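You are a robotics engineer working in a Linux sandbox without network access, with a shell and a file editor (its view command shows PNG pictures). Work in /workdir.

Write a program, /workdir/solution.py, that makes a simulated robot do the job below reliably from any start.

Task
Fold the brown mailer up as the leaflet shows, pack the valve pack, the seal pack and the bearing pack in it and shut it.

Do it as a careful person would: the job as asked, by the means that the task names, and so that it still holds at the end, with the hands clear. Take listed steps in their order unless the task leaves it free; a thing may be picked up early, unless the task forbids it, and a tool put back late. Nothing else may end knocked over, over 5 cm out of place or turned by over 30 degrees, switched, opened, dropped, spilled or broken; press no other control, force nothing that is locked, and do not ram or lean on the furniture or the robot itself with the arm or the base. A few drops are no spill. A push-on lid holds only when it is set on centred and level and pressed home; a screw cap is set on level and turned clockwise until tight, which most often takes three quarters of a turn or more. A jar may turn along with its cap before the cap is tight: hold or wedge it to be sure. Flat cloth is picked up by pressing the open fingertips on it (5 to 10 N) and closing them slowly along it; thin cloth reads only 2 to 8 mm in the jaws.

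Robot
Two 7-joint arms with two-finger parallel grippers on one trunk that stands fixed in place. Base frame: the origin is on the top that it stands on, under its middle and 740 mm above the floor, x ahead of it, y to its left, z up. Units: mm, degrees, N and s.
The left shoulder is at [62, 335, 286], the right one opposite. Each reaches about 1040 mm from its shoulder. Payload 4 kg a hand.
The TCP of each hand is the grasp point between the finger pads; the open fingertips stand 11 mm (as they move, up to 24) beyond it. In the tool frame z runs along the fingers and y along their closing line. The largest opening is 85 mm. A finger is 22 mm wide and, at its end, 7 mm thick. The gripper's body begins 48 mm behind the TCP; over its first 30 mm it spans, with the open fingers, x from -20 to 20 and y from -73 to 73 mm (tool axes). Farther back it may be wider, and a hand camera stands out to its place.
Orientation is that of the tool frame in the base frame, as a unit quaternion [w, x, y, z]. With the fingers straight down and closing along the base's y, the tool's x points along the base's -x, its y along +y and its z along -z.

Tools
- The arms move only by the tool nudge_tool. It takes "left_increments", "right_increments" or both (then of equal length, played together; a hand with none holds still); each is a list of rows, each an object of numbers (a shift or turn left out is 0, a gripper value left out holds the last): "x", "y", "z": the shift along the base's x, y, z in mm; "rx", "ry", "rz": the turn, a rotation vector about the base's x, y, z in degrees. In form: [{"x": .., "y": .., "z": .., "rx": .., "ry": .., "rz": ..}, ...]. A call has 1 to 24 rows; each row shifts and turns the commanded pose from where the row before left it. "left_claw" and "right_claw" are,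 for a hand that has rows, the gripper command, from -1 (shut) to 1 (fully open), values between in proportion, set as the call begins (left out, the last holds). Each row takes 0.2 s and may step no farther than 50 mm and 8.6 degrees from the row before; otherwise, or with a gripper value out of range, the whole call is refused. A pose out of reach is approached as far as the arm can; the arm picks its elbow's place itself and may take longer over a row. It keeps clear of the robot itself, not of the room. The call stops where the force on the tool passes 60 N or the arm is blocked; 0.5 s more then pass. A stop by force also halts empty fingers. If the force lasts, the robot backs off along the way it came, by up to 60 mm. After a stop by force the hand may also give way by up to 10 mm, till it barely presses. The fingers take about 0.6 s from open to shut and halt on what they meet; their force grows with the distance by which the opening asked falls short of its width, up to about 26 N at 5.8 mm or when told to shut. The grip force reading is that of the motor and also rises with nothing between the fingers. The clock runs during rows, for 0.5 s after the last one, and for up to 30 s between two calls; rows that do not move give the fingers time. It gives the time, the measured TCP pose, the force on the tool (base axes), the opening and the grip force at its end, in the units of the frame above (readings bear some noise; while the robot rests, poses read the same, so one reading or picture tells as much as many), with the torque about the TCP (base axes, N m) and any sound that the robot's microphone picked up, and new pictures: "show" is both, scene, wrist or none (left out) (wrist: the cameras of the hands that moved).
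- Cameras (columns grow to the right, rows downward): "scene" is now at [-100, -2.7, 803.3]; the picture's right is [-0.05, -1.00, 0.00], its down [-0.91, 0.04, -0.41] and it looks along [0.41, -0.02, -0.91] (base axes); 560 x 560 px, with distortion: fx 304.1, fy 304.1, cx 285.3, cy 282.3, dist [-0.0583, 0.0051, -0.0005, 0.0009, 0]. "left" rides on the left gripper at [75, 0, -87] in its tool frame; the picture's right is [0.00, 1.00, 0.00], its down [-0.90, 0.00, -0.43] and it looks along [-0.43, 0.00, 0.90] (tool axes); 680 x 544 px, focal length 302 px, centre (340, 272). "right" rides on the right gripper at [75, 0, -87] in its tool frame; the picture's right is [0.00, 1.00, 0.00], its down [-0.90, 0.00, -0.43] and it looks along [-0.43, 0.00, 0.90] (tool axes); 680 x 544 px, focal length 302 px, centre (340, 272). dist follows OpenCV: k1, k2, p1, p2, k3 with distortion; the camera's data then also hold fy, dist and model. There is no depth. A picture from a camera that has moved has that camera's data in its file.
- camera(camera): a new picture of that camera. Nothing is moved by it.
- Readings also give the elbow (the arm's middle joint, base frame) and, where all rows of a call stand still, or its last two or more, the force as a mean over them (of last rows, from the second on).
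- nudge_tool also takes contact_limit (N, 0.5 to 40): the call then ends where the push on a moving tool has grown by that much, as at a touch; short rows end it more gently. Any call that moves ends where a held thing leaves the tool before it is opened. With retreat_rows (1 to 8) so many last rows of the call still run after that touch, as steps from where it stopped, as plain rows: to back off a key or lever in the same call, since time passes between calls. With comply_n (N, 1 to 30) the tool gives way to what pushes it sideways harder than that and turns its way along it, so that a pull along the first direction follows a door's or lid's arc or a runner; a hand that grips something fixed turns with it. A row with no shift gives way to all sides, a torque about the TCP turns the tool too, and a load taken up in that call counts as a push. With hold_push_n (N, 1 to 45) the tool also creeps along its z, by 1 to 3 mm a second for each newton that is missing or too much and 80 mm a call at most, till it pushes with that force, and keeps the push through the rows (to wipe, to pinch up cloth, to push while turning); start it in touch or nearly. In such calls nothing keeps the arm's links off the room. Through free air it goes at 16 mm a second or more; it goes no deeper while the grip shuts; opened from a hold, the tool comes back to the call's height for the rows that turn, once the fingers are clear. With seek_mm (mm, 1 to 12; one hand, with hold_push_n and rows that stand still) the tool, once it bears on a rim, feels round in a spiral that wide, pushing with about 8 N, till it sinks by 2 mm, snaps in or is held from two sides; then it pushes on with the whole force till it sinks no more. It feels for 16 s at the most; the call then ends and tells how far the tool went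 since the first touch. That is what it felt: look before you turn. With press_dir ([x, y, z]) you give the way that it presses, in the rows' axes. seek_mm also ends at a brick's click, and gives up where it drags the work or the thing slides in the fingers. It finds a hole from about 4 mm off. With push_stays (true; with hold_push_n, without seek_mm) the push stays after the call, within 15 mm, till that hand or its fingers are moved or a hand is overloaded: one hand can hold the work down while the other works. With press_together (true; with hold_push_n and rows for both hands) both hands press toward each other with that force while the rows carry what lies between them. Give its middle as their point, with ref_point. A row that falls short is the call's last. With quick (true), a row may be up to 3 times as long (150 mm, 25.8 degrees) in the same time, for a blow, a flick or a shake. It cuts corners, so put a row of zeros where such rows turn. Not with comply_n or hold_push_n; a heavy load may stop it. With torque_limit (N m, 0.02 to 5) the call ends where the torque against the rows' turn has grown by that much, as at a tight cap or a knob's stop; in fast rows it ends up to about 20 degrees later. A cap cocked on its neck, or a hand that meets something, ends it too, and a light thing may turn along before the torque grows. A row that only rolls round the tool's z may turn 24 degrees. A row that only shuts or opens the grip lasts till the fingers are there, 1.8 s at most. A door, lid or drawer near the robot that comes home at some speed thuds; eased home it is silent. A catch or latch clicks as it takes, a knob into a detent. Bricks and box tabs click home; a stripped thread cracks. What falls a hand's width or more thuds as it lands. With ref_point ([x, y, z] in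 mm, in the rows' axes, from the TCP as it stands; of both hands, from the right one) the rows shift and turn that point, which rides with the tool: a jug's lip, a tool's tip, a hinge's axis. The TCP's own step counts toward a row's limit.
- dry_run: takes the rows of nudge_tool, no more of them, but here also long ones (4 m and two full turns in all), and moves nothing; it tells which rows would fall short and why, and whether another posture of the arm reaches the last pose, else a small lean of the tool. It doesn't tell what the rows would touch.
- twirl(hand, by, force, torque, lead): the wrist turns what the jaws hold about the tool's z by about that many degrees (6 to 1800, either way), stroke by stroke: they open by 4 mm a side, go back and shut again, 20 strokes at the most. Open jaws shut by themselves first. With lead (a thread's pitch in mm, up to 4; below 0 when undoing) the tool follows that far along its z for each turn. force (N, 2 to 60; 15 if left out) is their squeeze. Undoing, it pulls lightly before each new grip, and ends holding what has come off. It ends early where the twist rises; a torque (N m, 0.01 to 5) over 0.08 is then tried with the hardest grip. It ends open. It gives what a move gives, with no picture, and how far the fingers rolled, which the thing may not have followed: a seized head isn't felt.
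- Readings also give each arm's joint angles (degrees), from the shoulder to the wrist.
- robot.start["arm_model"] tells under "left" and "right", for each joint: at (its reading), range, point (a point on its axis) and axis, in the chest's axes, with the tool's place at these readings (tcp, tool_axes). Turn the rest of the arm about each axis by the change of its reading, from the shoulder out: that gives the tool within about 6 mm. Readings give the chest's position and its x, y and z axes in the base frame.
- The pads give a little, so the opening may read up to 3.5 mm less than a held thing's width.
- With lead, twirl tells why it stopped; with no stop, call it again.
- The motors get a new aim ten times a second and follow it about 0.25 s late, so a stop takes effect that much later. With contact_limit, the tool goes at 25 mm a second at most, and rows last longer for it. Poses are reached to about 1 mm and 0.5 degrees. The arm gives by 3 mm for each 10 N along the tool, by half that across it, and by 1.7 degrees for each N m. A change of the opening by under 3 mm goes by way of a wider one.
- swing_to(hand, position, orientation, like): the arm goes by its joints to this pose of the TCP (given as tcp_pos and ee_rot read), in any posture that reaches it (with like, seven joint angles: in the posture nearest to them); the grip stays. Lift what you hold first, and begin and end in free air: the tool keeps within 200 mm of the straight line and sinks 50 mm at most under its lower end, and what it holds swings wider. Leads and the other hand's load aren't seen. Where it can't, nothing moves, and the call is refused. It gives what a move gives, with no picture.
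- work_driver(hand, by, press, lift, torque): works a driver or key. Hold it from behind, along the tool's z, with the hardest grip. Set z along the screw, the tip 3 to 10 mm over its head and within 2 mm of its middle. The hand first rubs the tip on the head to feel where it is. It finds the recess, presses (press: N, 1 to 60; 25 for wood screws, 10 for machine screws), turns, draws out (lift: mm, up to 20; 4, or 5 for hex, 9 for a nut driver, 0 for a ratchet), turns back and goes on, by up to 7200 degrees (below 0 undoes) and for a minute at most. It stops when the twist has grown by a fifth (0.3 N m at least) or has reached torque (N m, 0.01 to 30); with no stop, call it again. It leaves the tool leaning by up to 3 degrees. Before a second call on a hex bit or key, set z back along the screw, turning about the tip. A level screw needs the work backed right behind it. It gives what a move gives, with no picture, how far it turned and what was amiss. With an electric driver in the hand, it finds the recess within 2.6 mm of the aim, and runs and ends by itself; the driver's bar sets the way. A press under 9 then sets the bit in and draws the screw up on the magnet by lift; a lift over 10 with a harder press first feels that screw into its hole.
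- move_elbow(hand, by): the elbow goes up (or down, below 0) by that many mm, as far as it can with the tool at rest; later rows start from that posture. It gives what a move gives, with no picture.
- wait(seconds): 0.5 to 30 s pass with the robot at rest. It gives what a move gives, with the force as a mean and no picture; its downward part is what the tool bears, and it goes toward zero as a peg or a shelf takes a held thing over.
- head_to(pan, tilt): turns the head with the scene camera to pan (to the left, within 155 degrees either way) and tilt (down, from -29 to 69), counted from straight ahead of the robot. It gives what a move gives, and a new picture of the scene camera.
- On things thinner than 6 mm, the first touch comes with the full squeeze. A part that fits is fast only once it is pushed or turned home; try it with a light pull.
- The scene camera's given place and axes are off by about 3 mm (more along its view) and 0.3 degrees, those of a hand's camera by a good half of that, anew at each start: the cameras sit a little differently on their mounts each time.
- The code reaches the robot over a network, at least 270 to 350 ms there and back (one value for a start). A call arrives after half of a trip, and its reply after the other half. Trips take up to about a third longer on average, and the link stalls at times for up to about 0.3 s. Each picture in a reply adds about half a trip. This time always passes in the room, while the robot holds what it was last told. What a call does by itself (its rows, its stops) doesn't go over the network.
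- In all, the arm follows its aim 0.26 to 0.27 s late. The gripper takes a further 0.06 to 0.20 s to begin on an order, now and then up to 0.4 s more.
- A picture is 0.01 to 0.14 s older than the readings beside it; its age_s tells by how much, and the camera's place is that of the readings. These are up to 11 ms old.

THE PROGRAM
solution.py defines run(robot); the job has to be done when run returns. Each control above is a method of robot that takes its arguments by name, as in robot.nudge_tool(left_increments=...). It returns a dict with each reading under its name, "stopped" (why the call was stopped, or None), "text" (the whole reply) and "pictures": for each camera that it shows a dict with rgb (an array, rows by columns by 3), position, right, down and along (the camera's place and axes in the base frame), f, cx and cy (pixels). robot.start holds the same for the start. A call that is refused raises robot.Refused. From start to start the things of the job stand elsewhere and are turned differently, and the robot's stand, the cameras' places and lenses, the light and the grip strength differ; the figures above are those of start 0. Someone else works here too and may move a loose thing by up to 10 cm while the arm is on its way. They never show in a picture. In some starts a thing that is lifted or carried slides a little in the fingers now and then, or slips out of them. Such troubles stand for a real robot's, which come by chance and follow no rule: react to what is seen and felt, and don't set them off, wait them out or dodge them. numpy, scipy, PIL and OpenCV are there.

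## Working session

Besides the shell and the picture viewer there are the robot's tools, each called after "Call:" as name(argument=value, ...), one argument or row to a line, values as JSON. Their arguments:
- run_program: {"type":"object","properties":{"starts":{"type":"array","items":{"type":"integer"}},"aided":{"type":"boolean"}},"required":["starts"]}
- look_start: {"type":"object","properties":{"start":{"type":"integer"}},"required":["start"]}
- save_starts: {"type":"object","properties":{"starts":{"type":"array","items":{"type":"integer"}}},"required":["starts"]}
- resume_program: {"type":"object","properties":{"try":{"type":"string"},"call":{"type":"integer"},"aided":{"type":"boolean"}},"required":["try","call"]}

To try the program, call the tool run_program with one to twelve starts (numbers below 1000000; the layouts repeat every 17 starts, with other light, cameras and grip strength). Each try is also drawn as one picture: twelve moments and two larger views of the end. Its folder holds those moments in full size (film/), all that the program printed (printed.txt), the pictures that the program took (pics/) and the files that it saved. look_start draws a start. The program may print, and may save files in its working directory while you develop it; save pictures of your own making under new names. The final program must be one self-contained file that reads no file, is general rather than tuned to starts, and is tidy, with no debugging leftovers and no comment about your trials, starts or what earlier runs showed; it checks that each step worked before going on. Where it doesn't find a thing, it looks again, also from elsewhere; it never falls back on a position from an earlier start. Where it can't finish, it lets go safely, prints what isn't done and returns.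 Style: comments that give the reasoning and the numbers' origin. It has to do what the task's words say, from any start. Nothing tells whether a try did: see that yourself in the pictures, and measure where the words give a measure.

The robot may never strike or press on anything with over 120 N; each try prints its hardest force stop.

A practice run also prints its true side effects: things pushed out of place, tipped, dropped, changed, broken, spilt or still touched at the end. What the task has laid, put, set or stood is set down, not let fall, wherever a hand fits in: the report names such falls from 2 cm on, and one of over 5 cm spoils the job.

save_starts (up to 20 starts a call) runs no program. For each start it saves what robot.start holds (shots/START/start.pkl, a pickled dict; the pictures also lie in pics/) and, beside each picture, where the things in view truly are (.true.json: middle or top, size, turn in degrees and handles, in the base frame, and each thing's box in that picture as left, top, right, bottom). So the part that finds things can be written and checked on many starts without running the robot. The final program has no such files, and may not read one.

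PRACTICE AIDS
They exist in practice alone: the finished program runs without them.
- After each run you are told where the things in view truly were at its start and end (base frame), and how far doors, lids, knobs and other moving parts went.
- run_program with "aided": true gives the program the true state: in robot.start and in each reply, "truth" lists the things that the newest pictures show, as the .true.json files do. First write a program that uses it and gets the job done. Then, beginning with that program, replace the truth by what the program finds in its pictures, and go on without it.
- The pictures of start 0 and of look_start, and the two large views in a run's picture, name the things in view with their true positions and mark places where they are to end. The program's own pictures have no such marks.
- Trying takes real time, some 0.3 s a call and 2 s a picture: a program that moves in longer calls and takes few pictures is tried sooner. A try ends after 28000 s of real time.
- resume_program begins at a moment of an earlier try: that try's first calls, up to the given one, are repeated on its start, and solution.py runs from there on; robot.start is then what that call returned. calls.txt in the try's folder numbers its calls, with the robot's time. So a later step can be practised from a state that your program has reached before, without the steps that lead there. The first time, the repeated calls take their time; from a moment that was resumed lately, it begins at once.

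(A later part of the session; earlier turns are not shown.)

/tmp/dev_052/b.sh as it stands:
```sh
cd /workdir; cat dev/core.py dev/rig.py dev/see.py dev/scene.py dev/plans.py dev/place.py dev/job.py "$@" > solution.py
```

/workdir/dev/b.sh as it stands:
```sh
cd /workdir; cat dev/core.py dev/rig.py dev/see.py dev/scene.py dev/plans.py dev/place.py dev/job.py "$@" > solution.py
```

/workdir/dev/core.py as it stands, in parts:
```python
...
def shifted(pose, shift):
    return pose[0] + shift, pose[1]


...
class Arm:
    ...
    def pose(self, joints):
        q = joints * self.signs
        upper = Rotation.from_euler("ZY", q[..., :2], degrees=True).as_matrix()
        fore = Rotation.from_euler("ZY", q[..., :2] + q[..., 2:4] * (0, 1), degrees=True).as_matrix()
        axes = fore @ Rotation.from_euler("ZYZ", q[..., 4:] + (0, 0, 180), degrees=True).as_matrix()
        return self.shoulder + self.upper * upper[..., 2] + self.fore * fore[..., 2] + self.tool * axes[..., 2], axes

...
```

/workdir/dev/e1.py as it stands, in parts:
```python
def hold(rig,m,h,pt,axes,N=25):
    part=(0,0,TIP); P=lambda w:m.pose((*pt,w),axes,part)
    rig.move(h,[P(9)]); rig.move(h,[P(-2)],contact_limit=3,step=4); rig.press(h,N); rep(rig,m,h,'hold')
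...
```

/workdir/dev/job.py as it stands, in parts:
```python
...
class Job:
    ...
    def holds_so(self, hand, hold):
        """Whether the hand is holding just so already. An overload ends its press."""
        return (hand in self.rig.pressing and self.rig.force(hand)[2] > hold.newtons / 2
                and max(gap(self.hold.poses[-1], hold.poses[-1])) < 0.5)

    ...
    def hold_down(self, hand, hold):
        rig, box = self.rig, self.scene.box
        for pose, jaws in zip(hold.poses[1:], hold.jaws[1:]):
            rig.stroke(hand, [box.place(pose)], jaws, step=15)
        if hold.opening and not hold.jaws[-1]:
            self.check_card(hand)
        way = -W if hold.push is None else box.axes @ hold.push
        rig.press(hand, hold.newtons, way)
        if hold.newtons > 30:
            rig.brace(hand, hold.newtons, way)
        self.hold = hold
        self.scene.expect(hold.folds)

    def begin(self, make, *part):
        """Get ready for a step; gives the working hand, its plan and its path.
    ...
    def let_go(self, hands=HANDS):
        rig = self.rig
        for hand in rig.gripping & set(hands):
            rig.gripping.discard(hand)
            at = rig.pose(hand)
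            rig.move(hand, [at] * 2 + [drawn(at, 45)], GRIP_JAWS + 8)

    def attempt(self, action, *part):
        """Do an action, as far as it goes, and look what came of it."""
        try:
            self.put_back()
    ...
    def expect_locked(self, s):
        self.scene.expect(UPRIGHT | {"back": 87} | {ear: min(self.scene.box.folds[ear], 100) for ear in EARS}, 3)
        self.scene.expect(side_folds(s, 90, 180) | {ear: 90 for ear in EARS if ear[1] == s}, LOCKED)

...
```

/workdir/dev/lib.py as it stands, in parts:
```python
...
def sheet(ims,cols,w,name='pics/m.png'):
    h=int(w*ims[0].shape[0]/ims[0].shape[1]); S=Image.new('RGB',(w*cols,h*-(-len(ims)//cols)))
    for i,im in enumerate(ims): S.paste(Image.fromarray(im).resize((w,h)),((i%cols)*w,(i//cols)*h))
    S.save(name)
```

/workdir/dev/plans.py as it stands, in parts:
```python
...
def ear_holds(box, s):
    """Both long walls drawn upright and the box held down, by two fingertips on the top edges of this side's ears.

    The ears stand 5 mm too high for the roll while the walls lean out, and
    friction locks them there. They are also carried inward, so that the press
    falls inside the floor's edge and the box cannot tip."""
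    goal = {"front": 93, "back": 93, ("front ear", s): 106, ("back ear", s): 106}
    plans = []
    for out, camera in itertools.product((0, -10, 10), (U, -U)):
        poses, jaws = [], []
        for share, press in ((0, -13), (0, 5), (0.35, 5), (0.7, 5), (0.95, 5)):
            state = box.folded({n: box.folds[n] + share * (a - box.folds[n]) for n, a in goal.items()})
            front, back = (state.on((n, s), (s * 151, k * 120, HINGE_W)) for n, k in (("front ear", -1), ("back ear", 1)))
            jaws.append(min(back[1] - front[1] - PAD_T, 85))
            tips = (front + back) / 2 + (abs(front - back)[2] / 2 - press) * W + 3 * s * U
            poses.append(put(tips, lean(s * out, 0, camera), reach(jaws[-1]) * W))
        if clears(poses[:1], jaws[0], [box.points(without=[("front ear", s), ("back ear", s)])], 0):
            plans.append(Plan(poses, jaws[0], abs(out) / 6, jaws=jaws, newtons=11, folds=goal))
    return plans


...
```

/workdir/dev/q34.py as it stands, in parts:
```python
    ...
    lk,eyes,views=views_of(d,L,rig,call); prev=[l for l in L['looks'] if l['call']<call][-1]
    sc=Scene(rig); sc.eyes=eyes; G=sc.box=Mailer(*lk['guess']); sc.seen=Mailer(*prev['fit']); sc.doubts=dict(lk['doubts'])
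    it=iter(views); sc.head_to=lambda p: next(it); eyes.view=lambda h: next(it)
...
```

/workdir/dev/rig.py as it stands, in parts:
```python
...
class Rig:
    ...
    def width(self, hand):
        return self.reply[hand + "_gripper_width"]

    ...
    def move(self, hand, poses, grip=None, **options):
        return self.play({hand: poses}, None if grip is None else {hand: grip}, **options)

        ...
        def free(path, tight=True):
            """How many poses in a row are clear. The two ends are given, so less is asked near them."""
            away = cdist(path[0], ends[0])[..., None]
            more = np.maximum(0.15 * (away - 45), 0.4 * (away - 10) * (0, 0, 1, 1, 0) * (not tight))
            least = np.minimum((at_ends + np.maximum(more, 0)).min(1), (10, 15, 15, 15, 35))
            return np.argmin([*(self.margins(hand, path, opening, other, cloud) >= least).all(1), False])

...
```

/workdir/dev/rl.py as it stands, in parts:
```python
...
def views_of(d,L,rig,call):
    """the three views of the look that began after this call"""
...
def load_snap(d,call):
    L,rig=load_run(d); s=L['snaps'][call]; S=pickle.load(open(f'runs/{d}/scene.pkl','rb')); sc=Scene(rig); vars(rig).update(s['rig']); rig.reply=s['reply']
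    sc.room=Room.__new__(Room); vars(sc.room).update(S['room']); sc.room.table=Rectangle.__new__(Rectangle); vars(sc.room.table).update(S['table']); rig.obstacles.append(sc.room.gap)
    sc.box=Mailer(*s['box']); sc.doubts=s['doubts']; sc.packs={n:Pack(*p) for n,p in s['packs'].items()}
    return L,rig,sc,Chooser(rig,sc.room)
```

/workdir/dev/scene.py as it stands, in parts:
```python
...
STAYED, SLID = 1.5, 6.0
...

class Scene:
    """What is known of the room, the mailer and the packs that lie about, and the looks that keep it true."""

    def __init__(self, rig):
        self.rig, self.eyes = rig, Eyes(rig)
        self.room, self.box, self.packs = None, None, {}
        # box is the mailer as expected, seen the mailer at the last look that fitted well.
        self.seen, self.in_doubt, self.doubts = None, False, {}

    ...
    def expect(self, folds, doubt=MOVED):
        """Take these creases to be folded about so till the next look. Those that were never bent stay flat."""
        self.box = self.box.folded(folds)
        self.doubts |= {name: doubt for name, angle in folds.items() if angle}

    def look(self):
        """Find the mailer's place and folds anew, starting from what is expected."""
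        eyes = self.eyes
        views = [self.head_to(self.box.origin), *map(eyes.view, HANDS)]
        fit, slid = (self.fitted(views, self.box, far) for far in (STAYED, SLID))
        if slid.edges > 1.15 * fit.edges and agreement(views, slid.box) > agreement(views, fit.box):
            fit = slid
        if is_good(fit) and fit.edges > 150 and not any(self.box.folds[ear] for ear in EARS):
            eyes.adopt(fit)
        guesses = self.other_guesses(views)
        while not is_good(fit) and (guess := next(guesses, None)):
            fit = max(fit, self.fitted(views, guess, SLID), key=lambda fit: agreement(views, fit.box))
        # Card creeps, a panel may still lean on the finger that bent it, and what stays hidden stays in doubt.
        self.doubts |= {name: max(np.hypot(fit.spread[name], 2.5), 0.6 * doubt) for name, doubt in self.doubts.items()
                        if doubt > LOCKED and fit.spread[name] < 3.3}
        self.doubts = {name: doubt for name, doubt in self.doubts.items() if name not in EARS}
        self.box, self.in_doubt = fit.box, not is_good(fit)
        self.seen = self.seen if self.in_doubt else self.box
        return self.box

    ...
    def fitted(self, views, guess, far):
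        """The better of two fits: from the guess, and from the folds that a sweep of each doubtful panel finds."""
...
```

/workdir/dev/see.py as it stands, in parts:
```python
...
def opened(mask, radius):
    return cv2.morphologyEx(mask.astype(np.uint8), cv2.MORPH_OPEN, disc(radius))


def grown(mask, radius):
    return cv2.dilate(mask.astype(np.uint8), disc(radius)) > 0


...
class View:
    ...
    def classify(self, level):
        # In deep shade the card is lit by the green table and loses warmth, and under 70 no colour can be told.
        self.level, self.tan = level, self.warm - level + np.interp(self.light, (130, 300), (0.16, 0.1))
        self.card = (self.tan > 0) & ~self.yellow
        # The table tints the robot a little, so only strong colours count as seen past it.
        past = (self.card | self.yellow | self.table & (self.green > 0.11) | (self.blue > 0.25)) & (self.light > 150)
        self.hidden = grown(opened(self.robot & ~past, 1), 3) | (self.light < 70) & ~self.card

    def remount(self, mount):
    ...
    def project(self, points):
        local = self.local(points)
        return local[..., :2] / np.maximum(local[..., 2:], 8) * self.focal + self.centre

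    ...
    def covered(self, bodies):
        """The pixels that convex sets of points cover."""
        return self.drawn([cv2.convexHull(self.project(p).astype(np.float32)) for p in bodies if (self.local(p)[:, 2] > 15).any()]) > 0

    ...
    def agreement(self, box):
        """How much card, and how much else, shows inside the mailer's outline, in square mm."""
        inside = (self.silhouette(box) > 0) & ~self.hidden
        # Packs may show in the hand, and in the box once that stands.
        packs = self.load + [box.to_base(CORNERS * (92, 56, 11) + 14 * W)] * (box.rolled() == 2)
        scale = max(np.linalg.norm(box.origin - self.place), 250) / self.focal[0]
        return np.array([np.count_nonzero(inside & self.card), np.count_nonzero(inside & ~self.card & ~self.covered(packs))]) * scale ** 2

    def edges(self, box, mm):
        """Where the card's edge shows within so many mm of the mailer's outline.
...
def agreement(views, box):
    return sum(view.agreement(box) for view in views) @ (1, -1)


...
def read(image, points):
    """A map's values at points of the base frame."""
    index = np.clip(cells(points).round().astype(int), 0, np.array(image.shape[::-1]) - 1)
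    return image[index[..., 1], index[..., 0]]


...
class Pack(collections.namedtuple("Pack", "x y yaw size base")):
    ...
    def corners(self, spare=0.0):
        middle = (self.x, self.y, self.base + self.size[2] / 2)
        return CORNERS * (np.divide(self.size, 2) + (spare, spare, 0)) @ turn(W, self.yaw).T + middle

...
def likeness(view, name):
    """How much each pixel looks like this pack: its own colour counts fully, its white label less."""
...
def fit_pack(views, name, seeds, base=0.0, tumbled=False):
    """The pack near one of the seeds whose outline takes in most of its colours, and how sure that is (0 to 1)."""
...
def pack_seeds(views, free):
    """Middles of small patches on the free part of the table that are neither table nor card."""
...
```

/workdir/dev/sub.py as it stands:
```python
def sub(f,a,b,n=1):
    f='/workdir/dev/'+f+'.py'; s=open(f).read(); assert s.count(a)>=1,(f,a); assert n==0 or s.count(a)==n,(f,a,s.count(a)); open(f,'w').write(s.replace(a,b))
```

Call:
resume_program(
  try="055_start83",
  call=271,
  aided=true,
)

```text
start 83: the program ran to its end; ended at 598 s after 61 calls; force stops 0; side effects: none; picture: runs/057_start83/film.png
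truly, at the start (base frame, mm): brown mailer middle [289.0, 193.0, 2.0], turned 108.0 degrees; valve pack middle [64.0, -148.0, 10.0], turned 146.0 degrees; brown mailer inside top [285.0, 192.0, 3.0], turned 108.0 degrees; seal pack middle [316.0, -118.0, 9.0], turned -1.0 degrees; bearing pack middle [224.0, 497.0, 9.0], turned 122.0 degrees; brown mailer left outer wall middle [332.0, 60.0, 2.0], turned to 0.0 degrees (shut 90.0, open 0.0); brown mailer left wall top middle [343.0, 27.0, 2.0], turned to 0.0 degrees (shut 90.0, open 0.0); brown mailer left front ear middle [422.0, 95.0, 2.0], turned to -0.0 degrees (shut 90.0, open 0.0); brown mailer left inner wall middle [353.0, -6.0, 2.0], turned to 0.0 degrees (shut 90.0, open 0.0); brown mailer left back ear middle [238.0, 35.0, 2.0], turned to 0.0 degrees (shut 90.0, open 0.0); brown mailer front wall middle [382.0, 223.0, 2.0], turned to 0.0 degrees (shut 90.0, open 0.0); brown mailer back wall middle [196.0, 163.0, 2.0], turned to -0.0 degrees (shut 90.0, open 0.0); brown mailer left lid wing middle [139.0, 19.0, 2.0], turned to 0.0 degrees (shut 90.0, open 0.0); brown mailer lid middle [104.0, 134.0, 2.0], turned to -0.0 degrees (shut 90.0, open 0.0); brown mailer right front ear middle [340.0, 351.0, 2.0], turned to -0.0 degrees (shut 90.0, open 0.0); brown mailer right outer wall middle [246.0, 327.0, 2.0], turned to 0.0 degrees (shut 90.0, open 0.0)
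truly, at the end (base frame, mm): brown mailer middle [331.0, -19.0, 2.0], turned 85.0 degrees; valve pack middle [-230.0, -115.0, 10.0], turned -36.0 degrees; brown mailer inside top [327.0, -18.0, 3.0], turned 85.0 degrees; seal pack middle [320.0, 556.0, 9.0], turned 42.0 degrees; bearing pack middle [224.0, 497.0, 9.0], turned 122.0 degrees; brown mailer left inner wall middle [319.0, -175.0, 80.0], turned to 51.8 degrees (shut 90.0, open 0.0); brown mailer left front ear middle [369.0, -137.0, 38.0], turned to 70.9 degrees (shut 90.0, open 0.0); brown mailer left wall top middle [319.0, -175.0, 47.0], turned to 0.7 degrees (shut 90.0, open 0.0); brown mailer right inner wall middle [341.0, 108.0, 75.0], turned to 78.7 degrees (shut 90.0, open 0.0); brown mailer right wall top middle [343.0, 131.0, 53.0], turned to 14.5 degrees (shut 90.0, open 0.0); brown mailer left lid wing middle [223.0, -131.0, 127.0], turned to 0.0 degrees (shut 90.0, open 0.0); brown mailer left outer wall middle [321.0, -150.0, 23.0], turned to 43.0 degrees (shut 90.0, open 0.0); brown mailer right lid wing middle [241.0, 109.0, 127.0], turned to -1.4 degrees (shut 90.0, open 0.0); brown mailer right front ear middle [387.0, 90.0, 38.0], turned to 74.6 degrees (shut 90.0, open 0.0); brown mailer left back ear middle [276.0, -129.0, 38.0], turned to 72.3 degrees (shut 90.0, open 0.0); brown mailer right outer wall middle [341.0, 110.0, 26.0], turned to 49.9 degrees (shut 90.0, open 0.0)
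truly, parts that move: brown mailer left outer wall turns from 90 (shut) to 0 (open) degrees: 0 at the start, -2.1 to 95.7 on the way, 43 at the end; brown mailer left wall top turns from 90 (shut) to 0 (open) degrees: 0 at the start, -1.6 to 9.1 on the way, 0.7 at the end; brown mailer left front ear turns from 90 (shut) to 0 (open) degrees: -0 at the start, -1.9 to 141.3 on the way, 70.9 at the end; brown mailer left inner wall turns from 90 (shut) to 0 (open) degrees: 0 at the start, 0 to 107.4 on the way, 51.8 at the end; brown mailer left back ear turns from 90 (shut) to 0 (open) degrees: 0 at the start, -0.7 to 151.1 on the way, 72.3 at the end; brown mailer front wall turns from 90 (shut) to 0 (open) degrees: 0 at the start, -39 to 135.3 on the way, 74.4 at the end; brown mailer back wall turns from 90 (shut) to 0 (open) degrees: -0 at the start, -1 to 137.7 on the way, 92 at the end; brown mailer left lid wing turns from 90 (shut) to 0 (open) degrees: 0 at the start, 0 to 0.3 on the way, 0 at the end
roll_1 !!(the box has slipped from under the other hand)@328 stand_back [332 597s] cpu 9
```

```bash
cd /workdir; grep -v elbow runs/057_start83/log.txt | cut -c1-250; ls runs/057_start83/pics | grep png | tr '\n' ' '
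```

```text
roll 1 [271 526s]
    [272 530s] l[49. -7. 11.] F[ 0.9 -0.3 -0.3] w0.0
    [273 534s] l[196.  -8.  55.] F[ 0.1 -1.4 -0.4] w43.7 r[-118.    1.   81.] F[ 0.8 -0.3 -0.2] w83.6
  way[273 534s] 25 left lean(45,-8,-v)@[193.  -8.  55.] hold lean(-0,-0,+u)@[-97.   0.  48.]
  look[276 536s] (339,-4,89) shift 1 edges 485 stray 0.022 n2 cpu 1.1 front=69 back=66 fe+=78 be+=78 o+=45 i+=54 fe-=78 be-=78 o-=45 i-=54~5 | err 3.0 fe+:78/73 back:66/71 fe-:78/74
    [277 539s] r[-117.    3.   66.] F[-0.3 -0.7  6.4] w84.9
    [278 541s] r[-110.    1.   61.] F[-1.4  1.   5.9] w62.3
    [279 543s] r[-101.   -0.   56.] F[-0.3 -0.8  6. ] w45.1
    [280 544s] r[-96.  -1.  51.] F[-0.3  0.9  7.7] w34.3
    [281 546s] r[-96.  -1.  50.] F[-0.7 -0.6  9.2] w34.8
  look[284 548s] (339,-4,90) shift 1 edges 319 stray 0.019 n2 cpu 1.6 front=92 back=91 o+=33 i+=55 fe-=106~4 be-=106~4 i-=56~4 | err 2.1 fe+:78/87 fe-:106/96 be-:106/97
  T before [286 548s] [340.  -3.  89.] tilt 0 {'o+': 34, 'back': 92, 'fe-': 96, 'i+': 54, 'be-': 97} tip [-96.8  -0.3  50. ] w 34.8 [ 0.7 -0.6  9.6]
    [287 553s] l[175.  -7.  66.] F[ 0.9 -0.7  0. ] w43.7
  T  [289 553s] [340.  -3.  89.] tilt 0 {'o+': 45, 'fe-': 96, 'i+': 54, 'be-': 97} tip [-97.    0.   49.8] w 34.8 [-0.2 -0.2  9. ]
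    [290 555s] l[153.  -6.  73.] F[-0.6  0.2  1. ] w43.7
  T  [292 555s] [340.  -3.  89.] tilt 0 {'o+': 57, 'fe-': 96, 'i+': 58, 'be-': 97} tip [-96.9  -0.2  49.5] w 34.8 [0.7 0.6 8.1]
    [293 557s] l[129.  -6.  75.] F[ 0.8 -0.3 -0.4] w43.7
  T  [295 557s] [340.  -3.  89.] tilt 0 {'o+': 70, 'fe-': 96, 'i+': 63, 'be-': 97} tip [-96.8  -0.1  48.9] w 35.2 [ 0.2  0.3 10. ]
    [296 560s] l[112.  -7.  71.] F[-0.1  0.4 -0.2] w43.7
  T  [298 560s] [340.  -3.  89.] tilt 0 {'o+': 78, 'fe-': 96, 'i+': 69, 'be-': 97} tip [-96.8  -0.1  48.8] w 34.7 [-0.6  1.  10.1]
    [299 562s] l[97. -7. 66.] F[ 2.8 -0.5  1.1] w44.1
  T  [301 562s] [340.  -3.  89.] tilt 0 {'o+': 87, 'fe-': 96, 'i+': 75, 'be-': 97} tip [-96.8  -0.2  48.7] w 34.7 [-0.2  0.4  9.7]
    [302 564s] l[94. -8. 58.] F[ 4.3 -0.8  3.1] w44.4
  T  [304 564s] [340.  -3.  89.] tilt 0 {'o+': 90, 'fe-': 96, 'i+': 84, 'be-': 97} tip [-96.9  -0.6  48.7] w 35.2 [-1.9 -0.4 12.6]
  T before [306 564s] [340.  -3.  89.] tilt 0 {'o+': 90, 'fe-': 96, 'i+': 84, 'be-': 97} tip [-96.9  -0.6  48.7] w 35.2 [-1.9 -0.4 12.6]
    [307 568s] l[93. -5. 52.] F[ 3.6 -1.2  3.2] w44.4
  T  [309 568s] [340.  -4.  89.] tilt 0 {'o+': 90, 'fe-': 96, 'i+': 97, 'be-': 97} tip [-96.1  -0.5  48.7] w 35.2 [-0.4  0.2 10.9]
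    [310 570s] l[91. -2. 47.] F[ 6.  -0.9  5.8] w45.0
  T  [312 570s] [340.  -4.  90.] tilt 0 {'o+': 90, 'fe-': 96, 'i+': 106, 'be-': 97} tip [-96.1   1.1  48.7] w 35.2 [-0.1 -0.5 10.6]
    [313 572s] l[89.  3. 39.] F[ 3.5 -2.   4. ] w44.4
  T  [315 572s] [338.  -5.  90.] tilt 0 {'o+': 90, 'fe-': 97, 'i+': 116, 'be-': 98} tip [-94.2  -1.2  48.6] w 35.2 [-1.1 -0.1  8.8]
    [316 574s] l[88.  8. 32.] F[ 3.8 -1.7  3.7] w44.4
  T  [318 574s] [338.  -6.  90.] tilt 0 {'o+': 90, 'fe-': 97, 'i+': 123, 'be-': 98} tip [-93.5  -1.2  48.4] w 35.2 [-0.1 -0.4  9.5]
    [319 576s] l[88. 14. 29.] F[ 0.8 -1.9  2.7] w44.4
  T  [321 576s] [336.  -7.  91.] tilt 0 {'o+': 90, 'fe-': 97, 'i+': 128, 'be-': 98} tip [-92.7  -1.5  48.2] w 34.5 [-1.1  0.1 10.2]
    [322 580s] l[92. 16. 24.] F[-1.  -0.2  4.5] w29.5
    [323 581s] l[98. 16. 22.] F[-1.4  1.3  3.4] w19.9
    [324 583s] l[ 96.   2. 107.] F[-0.8  0.3  0. ] w48.2
    [325 585s] r[-103.    1.   42.] F[ 0.2 -0.4  0.1] w44.6
    [326 586s] r[-111.    2.   47.] F[-0.4  0.2  0. ] w62.0
    [327 588s] r[-117.    3.   51.] F[-0.3 -0.6  0.7] w83.5
    [328 589s] r[-117.    4.   69.] F[ 0.1  0.7 -0.7] w83.5
  !! Slip the box has slipped from under the other hand [328 589s]
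  look[331 590s] (331,-19,85) shift 25 edges 167 stray 0.020 n4 cpu 3.2 front=77 back=75 fe+=78~4 be+=78~4 o+=50 t+=15~8 i+=79~8 fe-=78~4 be-=78~4 o-=42 i-=53 | err 1.3 fe-:78/71 be-:78/72
stand_back [331 590s]
    [332 597s] l[265. -99. 274.] F[-0.3 -0.   0.9] w48.2 r[-211. -135.  263.] F[ 0.7 -0.4 -0.1] w83.5
312_right.png 315_scene.png 316_left.png 317_right.png 323_scene.png 324_left.png 325_right.png 326_right.png 327_scene.png 329_right.png 330_scene.png 332_right.png 333_scene.png 335_right.png 336_scene.png 338_right.png 339_scene.png 341_right.png 342_scene.png 344_right.png 345_scene.png 346_right.png 347_scene.png 349_right.png 350_scene.png 352_right.png 353_scene.png 355_right.png 356_scene.png 358_right.png 359_scene.png 361_right.png 362_scene.png 370_scene.png 371_left.png 372_right.png 
```

```bash
cd /workdir; for d in runs/05[234]_start*; do awk '/^roll 1/{p=1} p&&/look/{n++; if(n==2||n==1){sub(/.*\| /,""); printf "%s  ##  ", $0}; if(n==2){print ""; exit}}' $d/log.txt | grep -o "err [0-9.]*\|[fb]e-:[0-9/]*\|##" | tr '\n' ' '; echo $d; done 2>/dev/null | grep err; python3 - <<'E'
from PIL import Image
ims=[Image.open(f'/workdir/runs/057_start83/pics/{n}_right.png').crop((140,150,540,470)).resize((600,480)) for n in (326,358,361)]
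import numpy as np
a=np.hstack([np.array(i.convert('RGB')) for i in ims]); a=(255*(a/255)**0.55).astype('uint8'); Image.fromarray(a).save('/workdir/pics/m.png')
E
```

```text
err 2.2 be-:78/82 ## err 2.4 fe-:112/100 be-:112/103 ## runs/052_start0
err 1.9 be-:78/73 ## err 2.4 be-:112/76 fe-:112/100 ## runs/052_start10
err 2.1 ## err 1.6 ## runs/052_start12
err 2.9 be-:80/76 ## err 0.6 fe-:112/108 be-:112/100 ## runs/052_start13
err 1.6 ## err 2.4 fe-:112/100 be-:112/96 ## runs/052_start14
err 1.3 ## err 1.9 fe-:112/102 be-:112/99 ## runs/052_start15
err 2.1 ## err 1.9 fe-:112/106 be-:111/104 ## runs/052_start2
err 1.3 ## err 1.4 be-:112/107 fe-:112/105 ## runs/052_start6
err 1.8 ## err 0.7 ## runs/052_start7
err 1.1 be-:78/82 ## err 2.1 fe-:112/104 ## runs/052_start8
err 1.4 ## err 0.8 fe-:78/97 be-:81/99 ## runs/053_start34
err 1.6 ## err 1.2 ## runs/053_start36
err 2.5 ## err 2.7 ## runs/053_start38
err 17.0 ## err 0.7 fe-:106/76 ## runs/053_start39
err 2.7 ## err 2.5 ## runs/053_start41
err 2.9 ## err 2.9 fe-:106/101 be-:106/101 ## runs/053_start42
err 1.5 ## err 1.3 ## runs/053_start44
err 3.2 ## err 2.8 fe-:106/100 be-:106/100 ## runs/053_start45
err 3.4 ## err 3.2 fe-:106/100 be-:106/100 ## runs/053_start46
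err 1.7 ## err 1.4 fe-:106/100 be-:106/100 ## runs/053_start47
err 2.0 ## err 1.2 fe-:106/102 be-:106/101 ## runs/053_start48
err 1.2 ## err 1.5 ## runs/054_start52
err 2.1 ## err 2.8 fe-:106/100 be-:106/101 ## runs/054_start54
err 1.2 ## err 2.2 fe-:106/98 be-:106/99 ## runs/054_start56
err 2.4 ## err 2.7 be-:78/99 fe-:78/101 ## runs/054_start57
err 2.7 ## err 1.9 ## runs/054_start58
err 2.1 ## err 2.1 ## runs/054_start59
err 0.9 ## err 1.2 fe-:106/102 be-:106/100 ## runs/054_start60
err 2.0 ## err 1.5 fe-:106/101 ## runs/054_start61
err 2.7 be-:78/82 ## err 2.9 be-:78/82 ## runs/054_start63
err 1.6 ## err 1.8 ## runs/054_start64
err 1.8 ## err 1.9 fe-:106/101 be-:106/97 ## runs/054_start65
err 1.3 ## err 1.1 fe-:106/101 be-:106/99 ## runs/054_start66
```

View /workdir/pics/m.png

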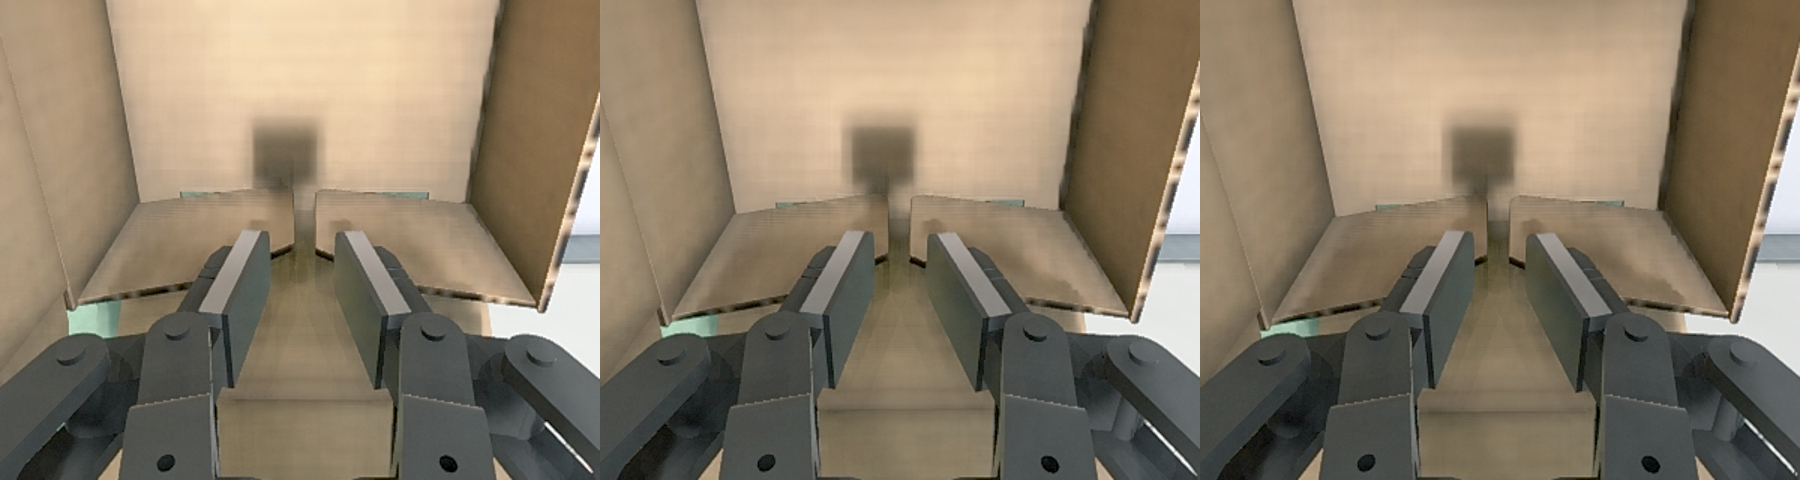

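```bash
cd /workdir; cat > /tmp/e.py <<'E'
exec(open('dev/sub.py').read())
sub('plans','''falls inside the floor's edge and the box cannot tip."""
    goal = {"front": 93, "back": 93, ("front ear", s): 106, ("back ear", s): 106}''','''falls inside the floor's edge and the box cannot tip; past 100 degrees they would slip
    back under the fingers. The roll may shove the box 4 mm this way, so the fingers stand that far outside."""
    goal = {"front": 93, "back": 93, ("front ear", s): 100, ("back ear", s): 100}''')
sub('plans','- press) * W + 3 * s * U','- press) * W + 4 * s * U')
sub('job','''        self.hold = hold
        self.scene.expect(hold.folds)
''','''        self.hold = hold
        if self.holds_so(hand, hold):
            self.scene.expect(hold.folds)
''')
sub('job','''            at = rig.pose(hand)
            rig.move(hand, [shifted(at, 4 * W)] * 2 + [shifted(at, 80 * W - 12 * free.axes[:, 1])], rig.width(hand) + (16 if self.clicks >= 2 else 28))
            if self.clicks >= 2:
                self.expect_locked(s)
            else:
''','''            # A wall that is not locked springs open, and would wedge itself between jaws of 67 mm or less.
            at, (jaws, rows) = rig.pose(hand), (rig.width(hand) + 16, 2) if self.clicks >= 2 else (85, 6)
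            rig.move(hand, [shifted(at, 4 * W)] * rows + [shifted(at, 80 * W - 12 * free.axes[:, 1])], jaws)
            if self.clicks >= 2:
                self.expect_locked(s)
            else:
''')
sub('scene','''class Scene:''','''def preferred(views, fit, other):
    """The fit that was expected, unless the other takes in a tenth more card, or some more and fits clearly more edges."""
    own, gain = agreement(views, fit.box), agreement(views, other.box) - agreement(views, fit.box)
    return other if gain > 0.1 * abs(own) or gain > 0 and other.edges > 1.15 * fit.edges else fit


class Scene:''')
sub('scene','''        fit, slid = (self.fitted(views, self.box, far) for far in (STAYED, SLID))
        if slid.edges > 1.15 * fit.edges and agreement(views, slid.box) > agreement(views, fit.box):
            fit = slid
''','''        fit = preferred(views, *(self.fitted(views, self.box, far) for far in (STAYED, SLID)))
''')
sub('scene','''            fit = max(fit, self.fitted(views, guess, SLID), key=lambda fit: agreement(views, fit.box))
''','''            fit = preferred(views, fit, self.fitted(views, guess, SLID))
''')
sub('see','''        # In deep shade the card is lit by the green table and loses warmth, and under 70 no colour can be told.
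''','''        # In deep shade the card is lit by the green table and loses warmth; what nearly passes for it there tells
        # nothing, and under 70 no colour can be told at all.
''')
sub('see','''        self.hidden = grown(opened(self.robot & ~past, 1), 3) | (self.light < 70) & ~self.card
''','''        dim = (self.light < 70) | (self.light < 150) & (self.tan > -0.06) & ~self.table
        self.hidden = grown(opened(self.robot & ~past, 1), 3) | dim & ~self.card
''')
E
python3 /tmp/e.py; sh dev/b.sh dev/dbg.py; python3 dev/q34.py 055_start75:302 055_start75:335; for d in runs/055_start*; do grep -h " look\[" $d/log.txt | grep -v " n[24] " | sed "s/^/${d#runs/055_}/" | cut -c1-110; done | grep -v start83
```

```text
   fit from 344 -6 90 1.5 -> 343 -6 90 edges 283 stray 0.037 agr [(276, 63), (719, 12), (1416, 17)] 2319 {}
   fit from 344 -6 90 6.0 -> 343 -3 91 edges 282 stray 0.038 agr [(276, 62), (709, 14), (1416, 19)] 2306 {}
055_start75:302 343 -6 90 logged 343 -41 90 err 35.4 False 1.8
   fit from 344 -1 90 1.5 -> 344 -1 90 edges 201 stray 0.039 agr [(263, 67), (701, 15), (1455, 16)] 2320 {}
   fit from 344 -1 90 6.0 -> 344 -2 90 edges 239 stray 0.040 agr [(280, 78), (704, 13), (1455, 10)] 2338 {'outer-1': 40}
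055_start75:335 344 -2 90 logged 344 -38 89 err 36.7 False 2.0
start71  look[433 846s] (339,-2,91) shift 1 edges 524 stray 0.047 n3 cpu 1.4 w+=95 w-=101~3
start73  look[235 452s] (305,239,66) shift 0 edges 264 stray 0.065 n6 cpu 7.1 
start73  look[243 472s] (304,239,66) shift 1 edges 197 stray 0.062 n8 cpu 7.0 o+=44 i+=53
start73  look[307 572s] (302,236,66) shift 3 edges 361 stray 0.060 n8 cpu 9.4 front=92 back=88 o+=36 fe-=106~4
start74  look[26 84s] (128,-138,268) shift 1 edges 312 stray 0.071 n5 cpu 5.0 
start74  look[83 242s] (161,51,145) shift 276 edges 212 stray 0.018 n5 cpu 2.6 
start74  look[262 603s] (323,42,78) shift 0 edges 474 stray 0.075 n6 cpu 5.7 
start74  look[270 622s] (324,41,78) shift 1 edges 504 stray 0.075 n8 cpu 6.6 i+=52
start75  look[233 475s] (345,-4,90) shift 0 edges 523 stray 0.071 n6 cpu 6.4 
start75  look[302 607s] (343,-41,90) shift 35 edges 227 stray 0.073 n8 cpu 11.9 front=92 back=81 o+=20 i+=36 f
start75  look[335 673s] (344,-38,89) shift 37 edges 213 stray 0.074 n8 cpu 11.4 front=88 back=80 o+=21 t+=-9~1
start76  look[102 223s] (345,-1,90) shift 0 edges 526 stray 0.065 n6 cpu 5.9 
start76  look[377 719s] (343,-2,90) shift 1 edges 396 stray 0.035 n3 cpu 1.0 w+=96 w-=94
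start79  look[210 430s] (343,2,90) shift 1 edges 255 stray 0.064 n8 cpu 5.8 o+=46 i+=53
start81  look[147 306s] (347,242,67) shift 2 edges 227 stray 0.070 n7 cpu 6.4 front=77
```

```bash
cd /workdir; cat > /tmp/e.py <<'E'
exec(open('dev/sub.py').read())
sub('see','''        dim = (self.light < 70) | (self.light < 150) & (self.tan > -0.06) & ~self.table
        self.hidden = grown(opened(self.robot & ~past, 1), 3) | dim & ~self.card
''','''        self.hidden = grown(opened(self.robot & ~past, 1), 3) | (self.light < 70) & ~self.card
        self.other = ~self.card & (self.table | (self.light > 150) | (self.tan < -0.06))
''')
sub('see','inside & ~self.card & ~self.covered(packs)','inside & self.other & ~self.covered(packs)')
E
python3 /tmp/e.py; sh dev/b.sh dev/dbg.py; Q=1 python3 dev/q34.py 055_start75:302 055_start75:335 055_start73:{235,243,307} 055_start74:{26,83,262,270} 055_start75:233 055_start76:{102,377} 055_start79:210 055_start81:147 055_start71:433;  awk '/^carry valve pack berths/{p=1} p' runs/055_start81/log.txt | cut -c1-200 | grep -v "^    " | head -40; head -8 runs/055_start81/log.txt | cut -c1-200
```

```text
055_start75:302 343 -5 90 logged 343 -41 90 err 35.6 False 1.4
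055_start75:335 344 -1 90 logged 344 -38 89 err 37.3 False 1.6
055_start73:235 305 239 66 logged 305 239 66 err 0.0 False 0.4
055_start73:243 304 239 66 logged 304 239 66 err 0.2 True 4.3
055_start73:307 302 237 66 logged 302 236 66 err 0.6 False 0.8
carry valve pack berths [362 660s]
  search [370 672s] 3 valve pack [575. 620.  30.] (85, 40, 20) true None
  grasp left (40,) lean(-0,-0,+u)@[0. 0. 7.] to [325. 183.  10.]
  look[378 685s] (345,237,66) shift 1 edges 374 stray 0.020 n2 cpu 0.6 
carry seal pack berths [381 694s]
  search [385 700s] 3 seal pack [637. 525.  19.] (60, 45, 17) true None
  grasp left (45,) lean(-0,-0,-u)@[0. 0. 4.] to [371. 286.  11.]
  look[393 712s] (345,237,66) shift 0 edges 439 stray 0.020 n2 cpu 0.6 t-=93
carry bearing pack berths [396 720s]
  search [401 729s] 3 bearing pack [ 403. -357.   44.] (75, 35, 17) true None
  !! Trouble no arm can move the bearing pack [401 729s]
stand_back [401 729s]
    [7 24s] l[-61. 287. 280.] F[0.2 0.5 0.7] w85.2 r[177. 507. 279.] F[0.6 0.3 0.2] w85.1
  valve pack [528. 604.   1.] (85, 40, 20) true None
  seal pack [533. 456. 157.] (60, 45, 17) true None
  bearing pack [167. 127. 108.] (75, 35, 17) true None
places [244. 449. 213.] [345 240  66] [404. 482. 111.] cpu 39
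carry valve pack spare_places [10 26s]
    [11 61s] l[-321.   26.   99.] F[ 0.8  0.3 -0.4] w66.5 r[180. 505. 279.] F[0.1 0.1 0.1] w85.1
    elbow [12 63s] left 102 -> 19 2.1s tool 0.7 Traceback (most recent call last):
  File "/workdir/dev/q34.py", line 11, in <module>
    lk,eyes,views=views_of(d,L,rig,call); prev=[l for l in L['looks'] if l['call']<call][-1]
                                               ~~~~~~~~~~~~~~~~~~~~~~~~~~~~~~~~~~~~~~~~~^^^^
IndexError: list index out of range
```

```bash
cd /workdir; grep -n "bearing\|^carry\|grasp" runs/055_start81/log.txt | cut -c1-200; awk '/^carry bearing pack berths/{p=1} p' runs/055_start81/log.txt | cut -c1-200; ls runs/055_start81 runs/055_start81/pics | tail -22 | tr '\n' ' '; Q=1 python3 dev/q34.py  055_start74:{83,262,270} 055_start75:233 055_start76:{102,377} 055_start79:210 055_start81:147 055_start71:433
```

```text
4:  bearing pack [167. 127. 108.] (75, 35, 17) true None
6:carry valve pack spare_places [10 26s]
10:  grasp left (40,) lean(-0,-0,+u)@[0. 0. 7.] to [572. 620.   0.]
20:carry seal pack spare_places [26 83s]
23:  grasp left (45,) lean(-0,-0,-u)@[0. 0. 4.] to [636. 524.   0.]
33:carry bearing pack spare_places [41 108s]
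35:  search [45 116s] 3 bearing pack [167. 127. 108.] (75, 35, 17) true None
36:  grasp right (35,) lean(-0,-0,+u)@[0. 0. 5.] to [ 92. 108.   0.]
295:carry valve pack berths [362 660s]
302:  grasp left (40,) lean(-0,-0,+u)@[0. 0. 7.] to [325. 183.  10.]
312:carry seal pack berths [381 694s]
315:  grasp left (45,) lean(-0,-0,-u)@[0. 0. 4.] to [371. 286.  11.]
325:carry bearing pack berths [396 720s]
328:  search [401 729s] 3 bearing pack [ 403. -357.   44.] (75, 35, 17) true None
329:  !! Trouble no arm can move the bearing pack [401 729s]
carry bearing pack berths [396 720s]
    [397 726s] r[-223.  173.  100.] F[-0.5 -0.1 -0.8] w61.5 l[247.  11. 271.] F[-0.4  0.5 -0.5] w54.7
    [398 727s] r[-221.  179.   96.] F[-0.5  0.8 -0.4] w61.5
  search [401 729s] 3 bearing pack [ 403. -357.   44.] (75, 35, 17) true None
  !! Trouble no arm can move the bearing pack [401 729s]
stand_back [401 729s]
    [402 734s] l[ 45. -95. 269.] F[ 0.1 -0.2  0.4] w54.7 r[-272. -146.  273.] F[0.3 0.3 0.1] w61.5
396_left.json 396_left.png 397_right.json 397_right.png 402_left.json 402_left.png 403_right.json 403_right.png 404_scene.json 404_scene.png 410_scene.json 410_scene.png 411_left.json 411_left.png 412_right.json 412_right.png 418_left.json 418_left.png 419_right.json 419_right.png 420_scene.json 420_scene.png Traceback (most recent call last):
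  File "/workdir/dev/q34.py", line 14, in <module>
    t=time.time(); b=sc.look(); T=Mailer(*lk['true']); print(a,round(b.x),round(b.y),round(b.yaw),'logged',round(T.x),round(T.y),round(T.yaw),'err',round(apart(b,T),1),sc.in_doubt,round(time.time()-t,1))
                     ~~~~~~~^^
  File "scene", line 92, in look
  File "scene", line 107, in other_guesses
AttributeError: 'NoneType' object has no attribute 'table'
```

View /workdir/runs/055_start81/film.png

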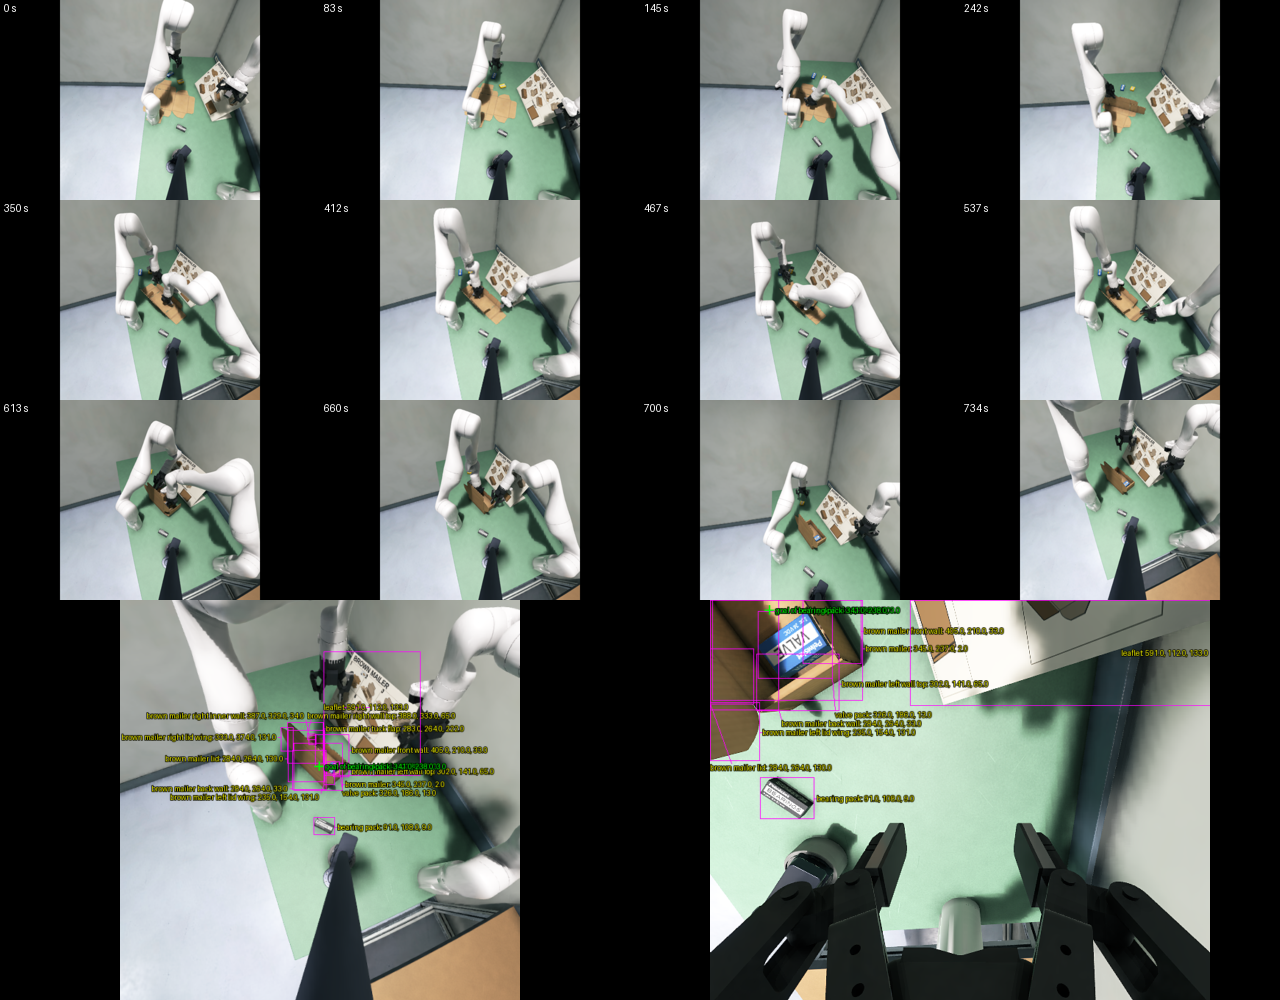

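```bash
cd /workdir; cat > dev/q39.py <<'E'
# replay a pack search: RUN snapcall searchcall name
exec(open('/workdir/dev/rl.py').read())
d,c0,c,name=sys.argv[1],int(sys.argv[2]),int(sys.argv[3]),sys.argv[4]+' pack'
L,rig,sc,ch=load_snap(d,c0); s=L['snaps'][c0]; sc.eyes.mounts,sc.eyes.doubt,sc.eyes.levels=s['eyes']
L['looks'].append(dict(call=c-3,mounts=s['eyes'][0],doubt=s['eyes'][1],levels=s['eyes'][2]))
rig.reply=[x for q,n,k,x in L['replies'] if q==c][0]
lk,eyes,views=views_of(d,L,rig,c-3); last=sc.packs.get(name); print(last,[v.camera for v in views])
p,o=fit_pack(views,name,[last[:2]]); print('near',p,o)
for v in views: print(v.camera,fit_pack([v],name,[last[:2]]))
seeds=pack_seeds(views,sc.room.open); print(np.round(seeds))
for sd in seeds: print(np.round(sd),fit_pack(views,name,[sd],tumbled=True))
print('table',sc.room.table.middle,sc.room.table.half,sc.room.table.yaw)
ims=[]
for v in views:
    like,own=likeness(v,name); im=v.rgb.copy(); m=im.copy(); m[like>0.9]=(255,0,0); m[(like>0.5)&(like<0.9)]=(255,255,0); m[like==0]//=3
    for a in (im,m):
        cv2.polylines(a,[cv2.convexHull(v.project(last.corners()).astype(np.int32))],True,(255,0,255))
    ims.append((cv2.resize(im,(680,544)),cv2.resize(m,(680,544))))
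sheet([i[0] for i in ims]+[i[1] for i in ims],3,600,'pics/m.png')
E
python3 dev/q39.py 055_start81 396 401 bearing; sed -i 's/sc.eyes=eyes; G=/sc.eyes=eyes; sc.room=load_snap(d,min(k for k in L["snaps"] if k!="taken"))[2].room; G=/' dev/q34.py;  Q=1 python3 dev/q34.py  055_start74:{83,262,270} 055_start75:233 055_start76:{102,377} 055_start79:210 055_start81:147 055_start71:433; python3 dev/q39.py 055_start81 396 401 bearing >/dev/null
```

```text
Pack(x=np.float64(92.0), y=np.float64(108.0), yaw=np.float64(85.81295765879834), size=(75, 35, 17), base=0.0) ['left', 'right', 'scene']
near None 0.20816252058522677
left (None, np.float64(-0.1492549019607843))
right (None, np.float64(0.14486456355363764))
scene (Pack(x=np.float64(92.0), y=np.float64(108.5), yaw=88, size=(75, 35, 17), base=0.0), np.float64(0.4859373242452243))
[[ 319.  184.]
 [ 368.  278.]
 [-168.   40.]
 [ 384. -346.]]
[319. 184.] (None, np.float64(0.2745493374076837))
[368. 278.] (None, np.float64(-0.1627227275013234))
[-168.   40.] (None, np.float64(0.06507815643978243))
[ 384. -346.] (Pack(x=np.float64(403.4878048780488), y=np.float64(-356.8414634146341), yaw=44, size=(75, 35, 17), base=0.0), np.float64(0.7952675863845812))
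table [414.46 228.08] [703.17 396.32] 44.664939880371094
055_start74:83 161 51 145 logged 161 51 145 err 0.0 False 1.3
055_start74:262 323 42 78 logged 323 42 78 err 0.0 True 3.1
055_start74:270 324 42 78 logged 324 41 78 err 0.4 True 5.7
055_start75:233 345 -4 90 logged 345 -4 90 err 0.1 True 3.1
055_start76:102 345 -1 90 logged 345 -1 90 err 0.0 True 3.1
055_start76:377 343 -2 90 logged 343 -2 90 err 0.0 False 0.7
055_start79:210 343 2 90 logged 343 2 90 err 0.1 True 5.9
055_start81:147 347 242 67 logged 347 242 67 err 0.1 True 3.7
055_start71:433 339 -2 91 logged 339 -2 91 err 0.0 False 0.6
```

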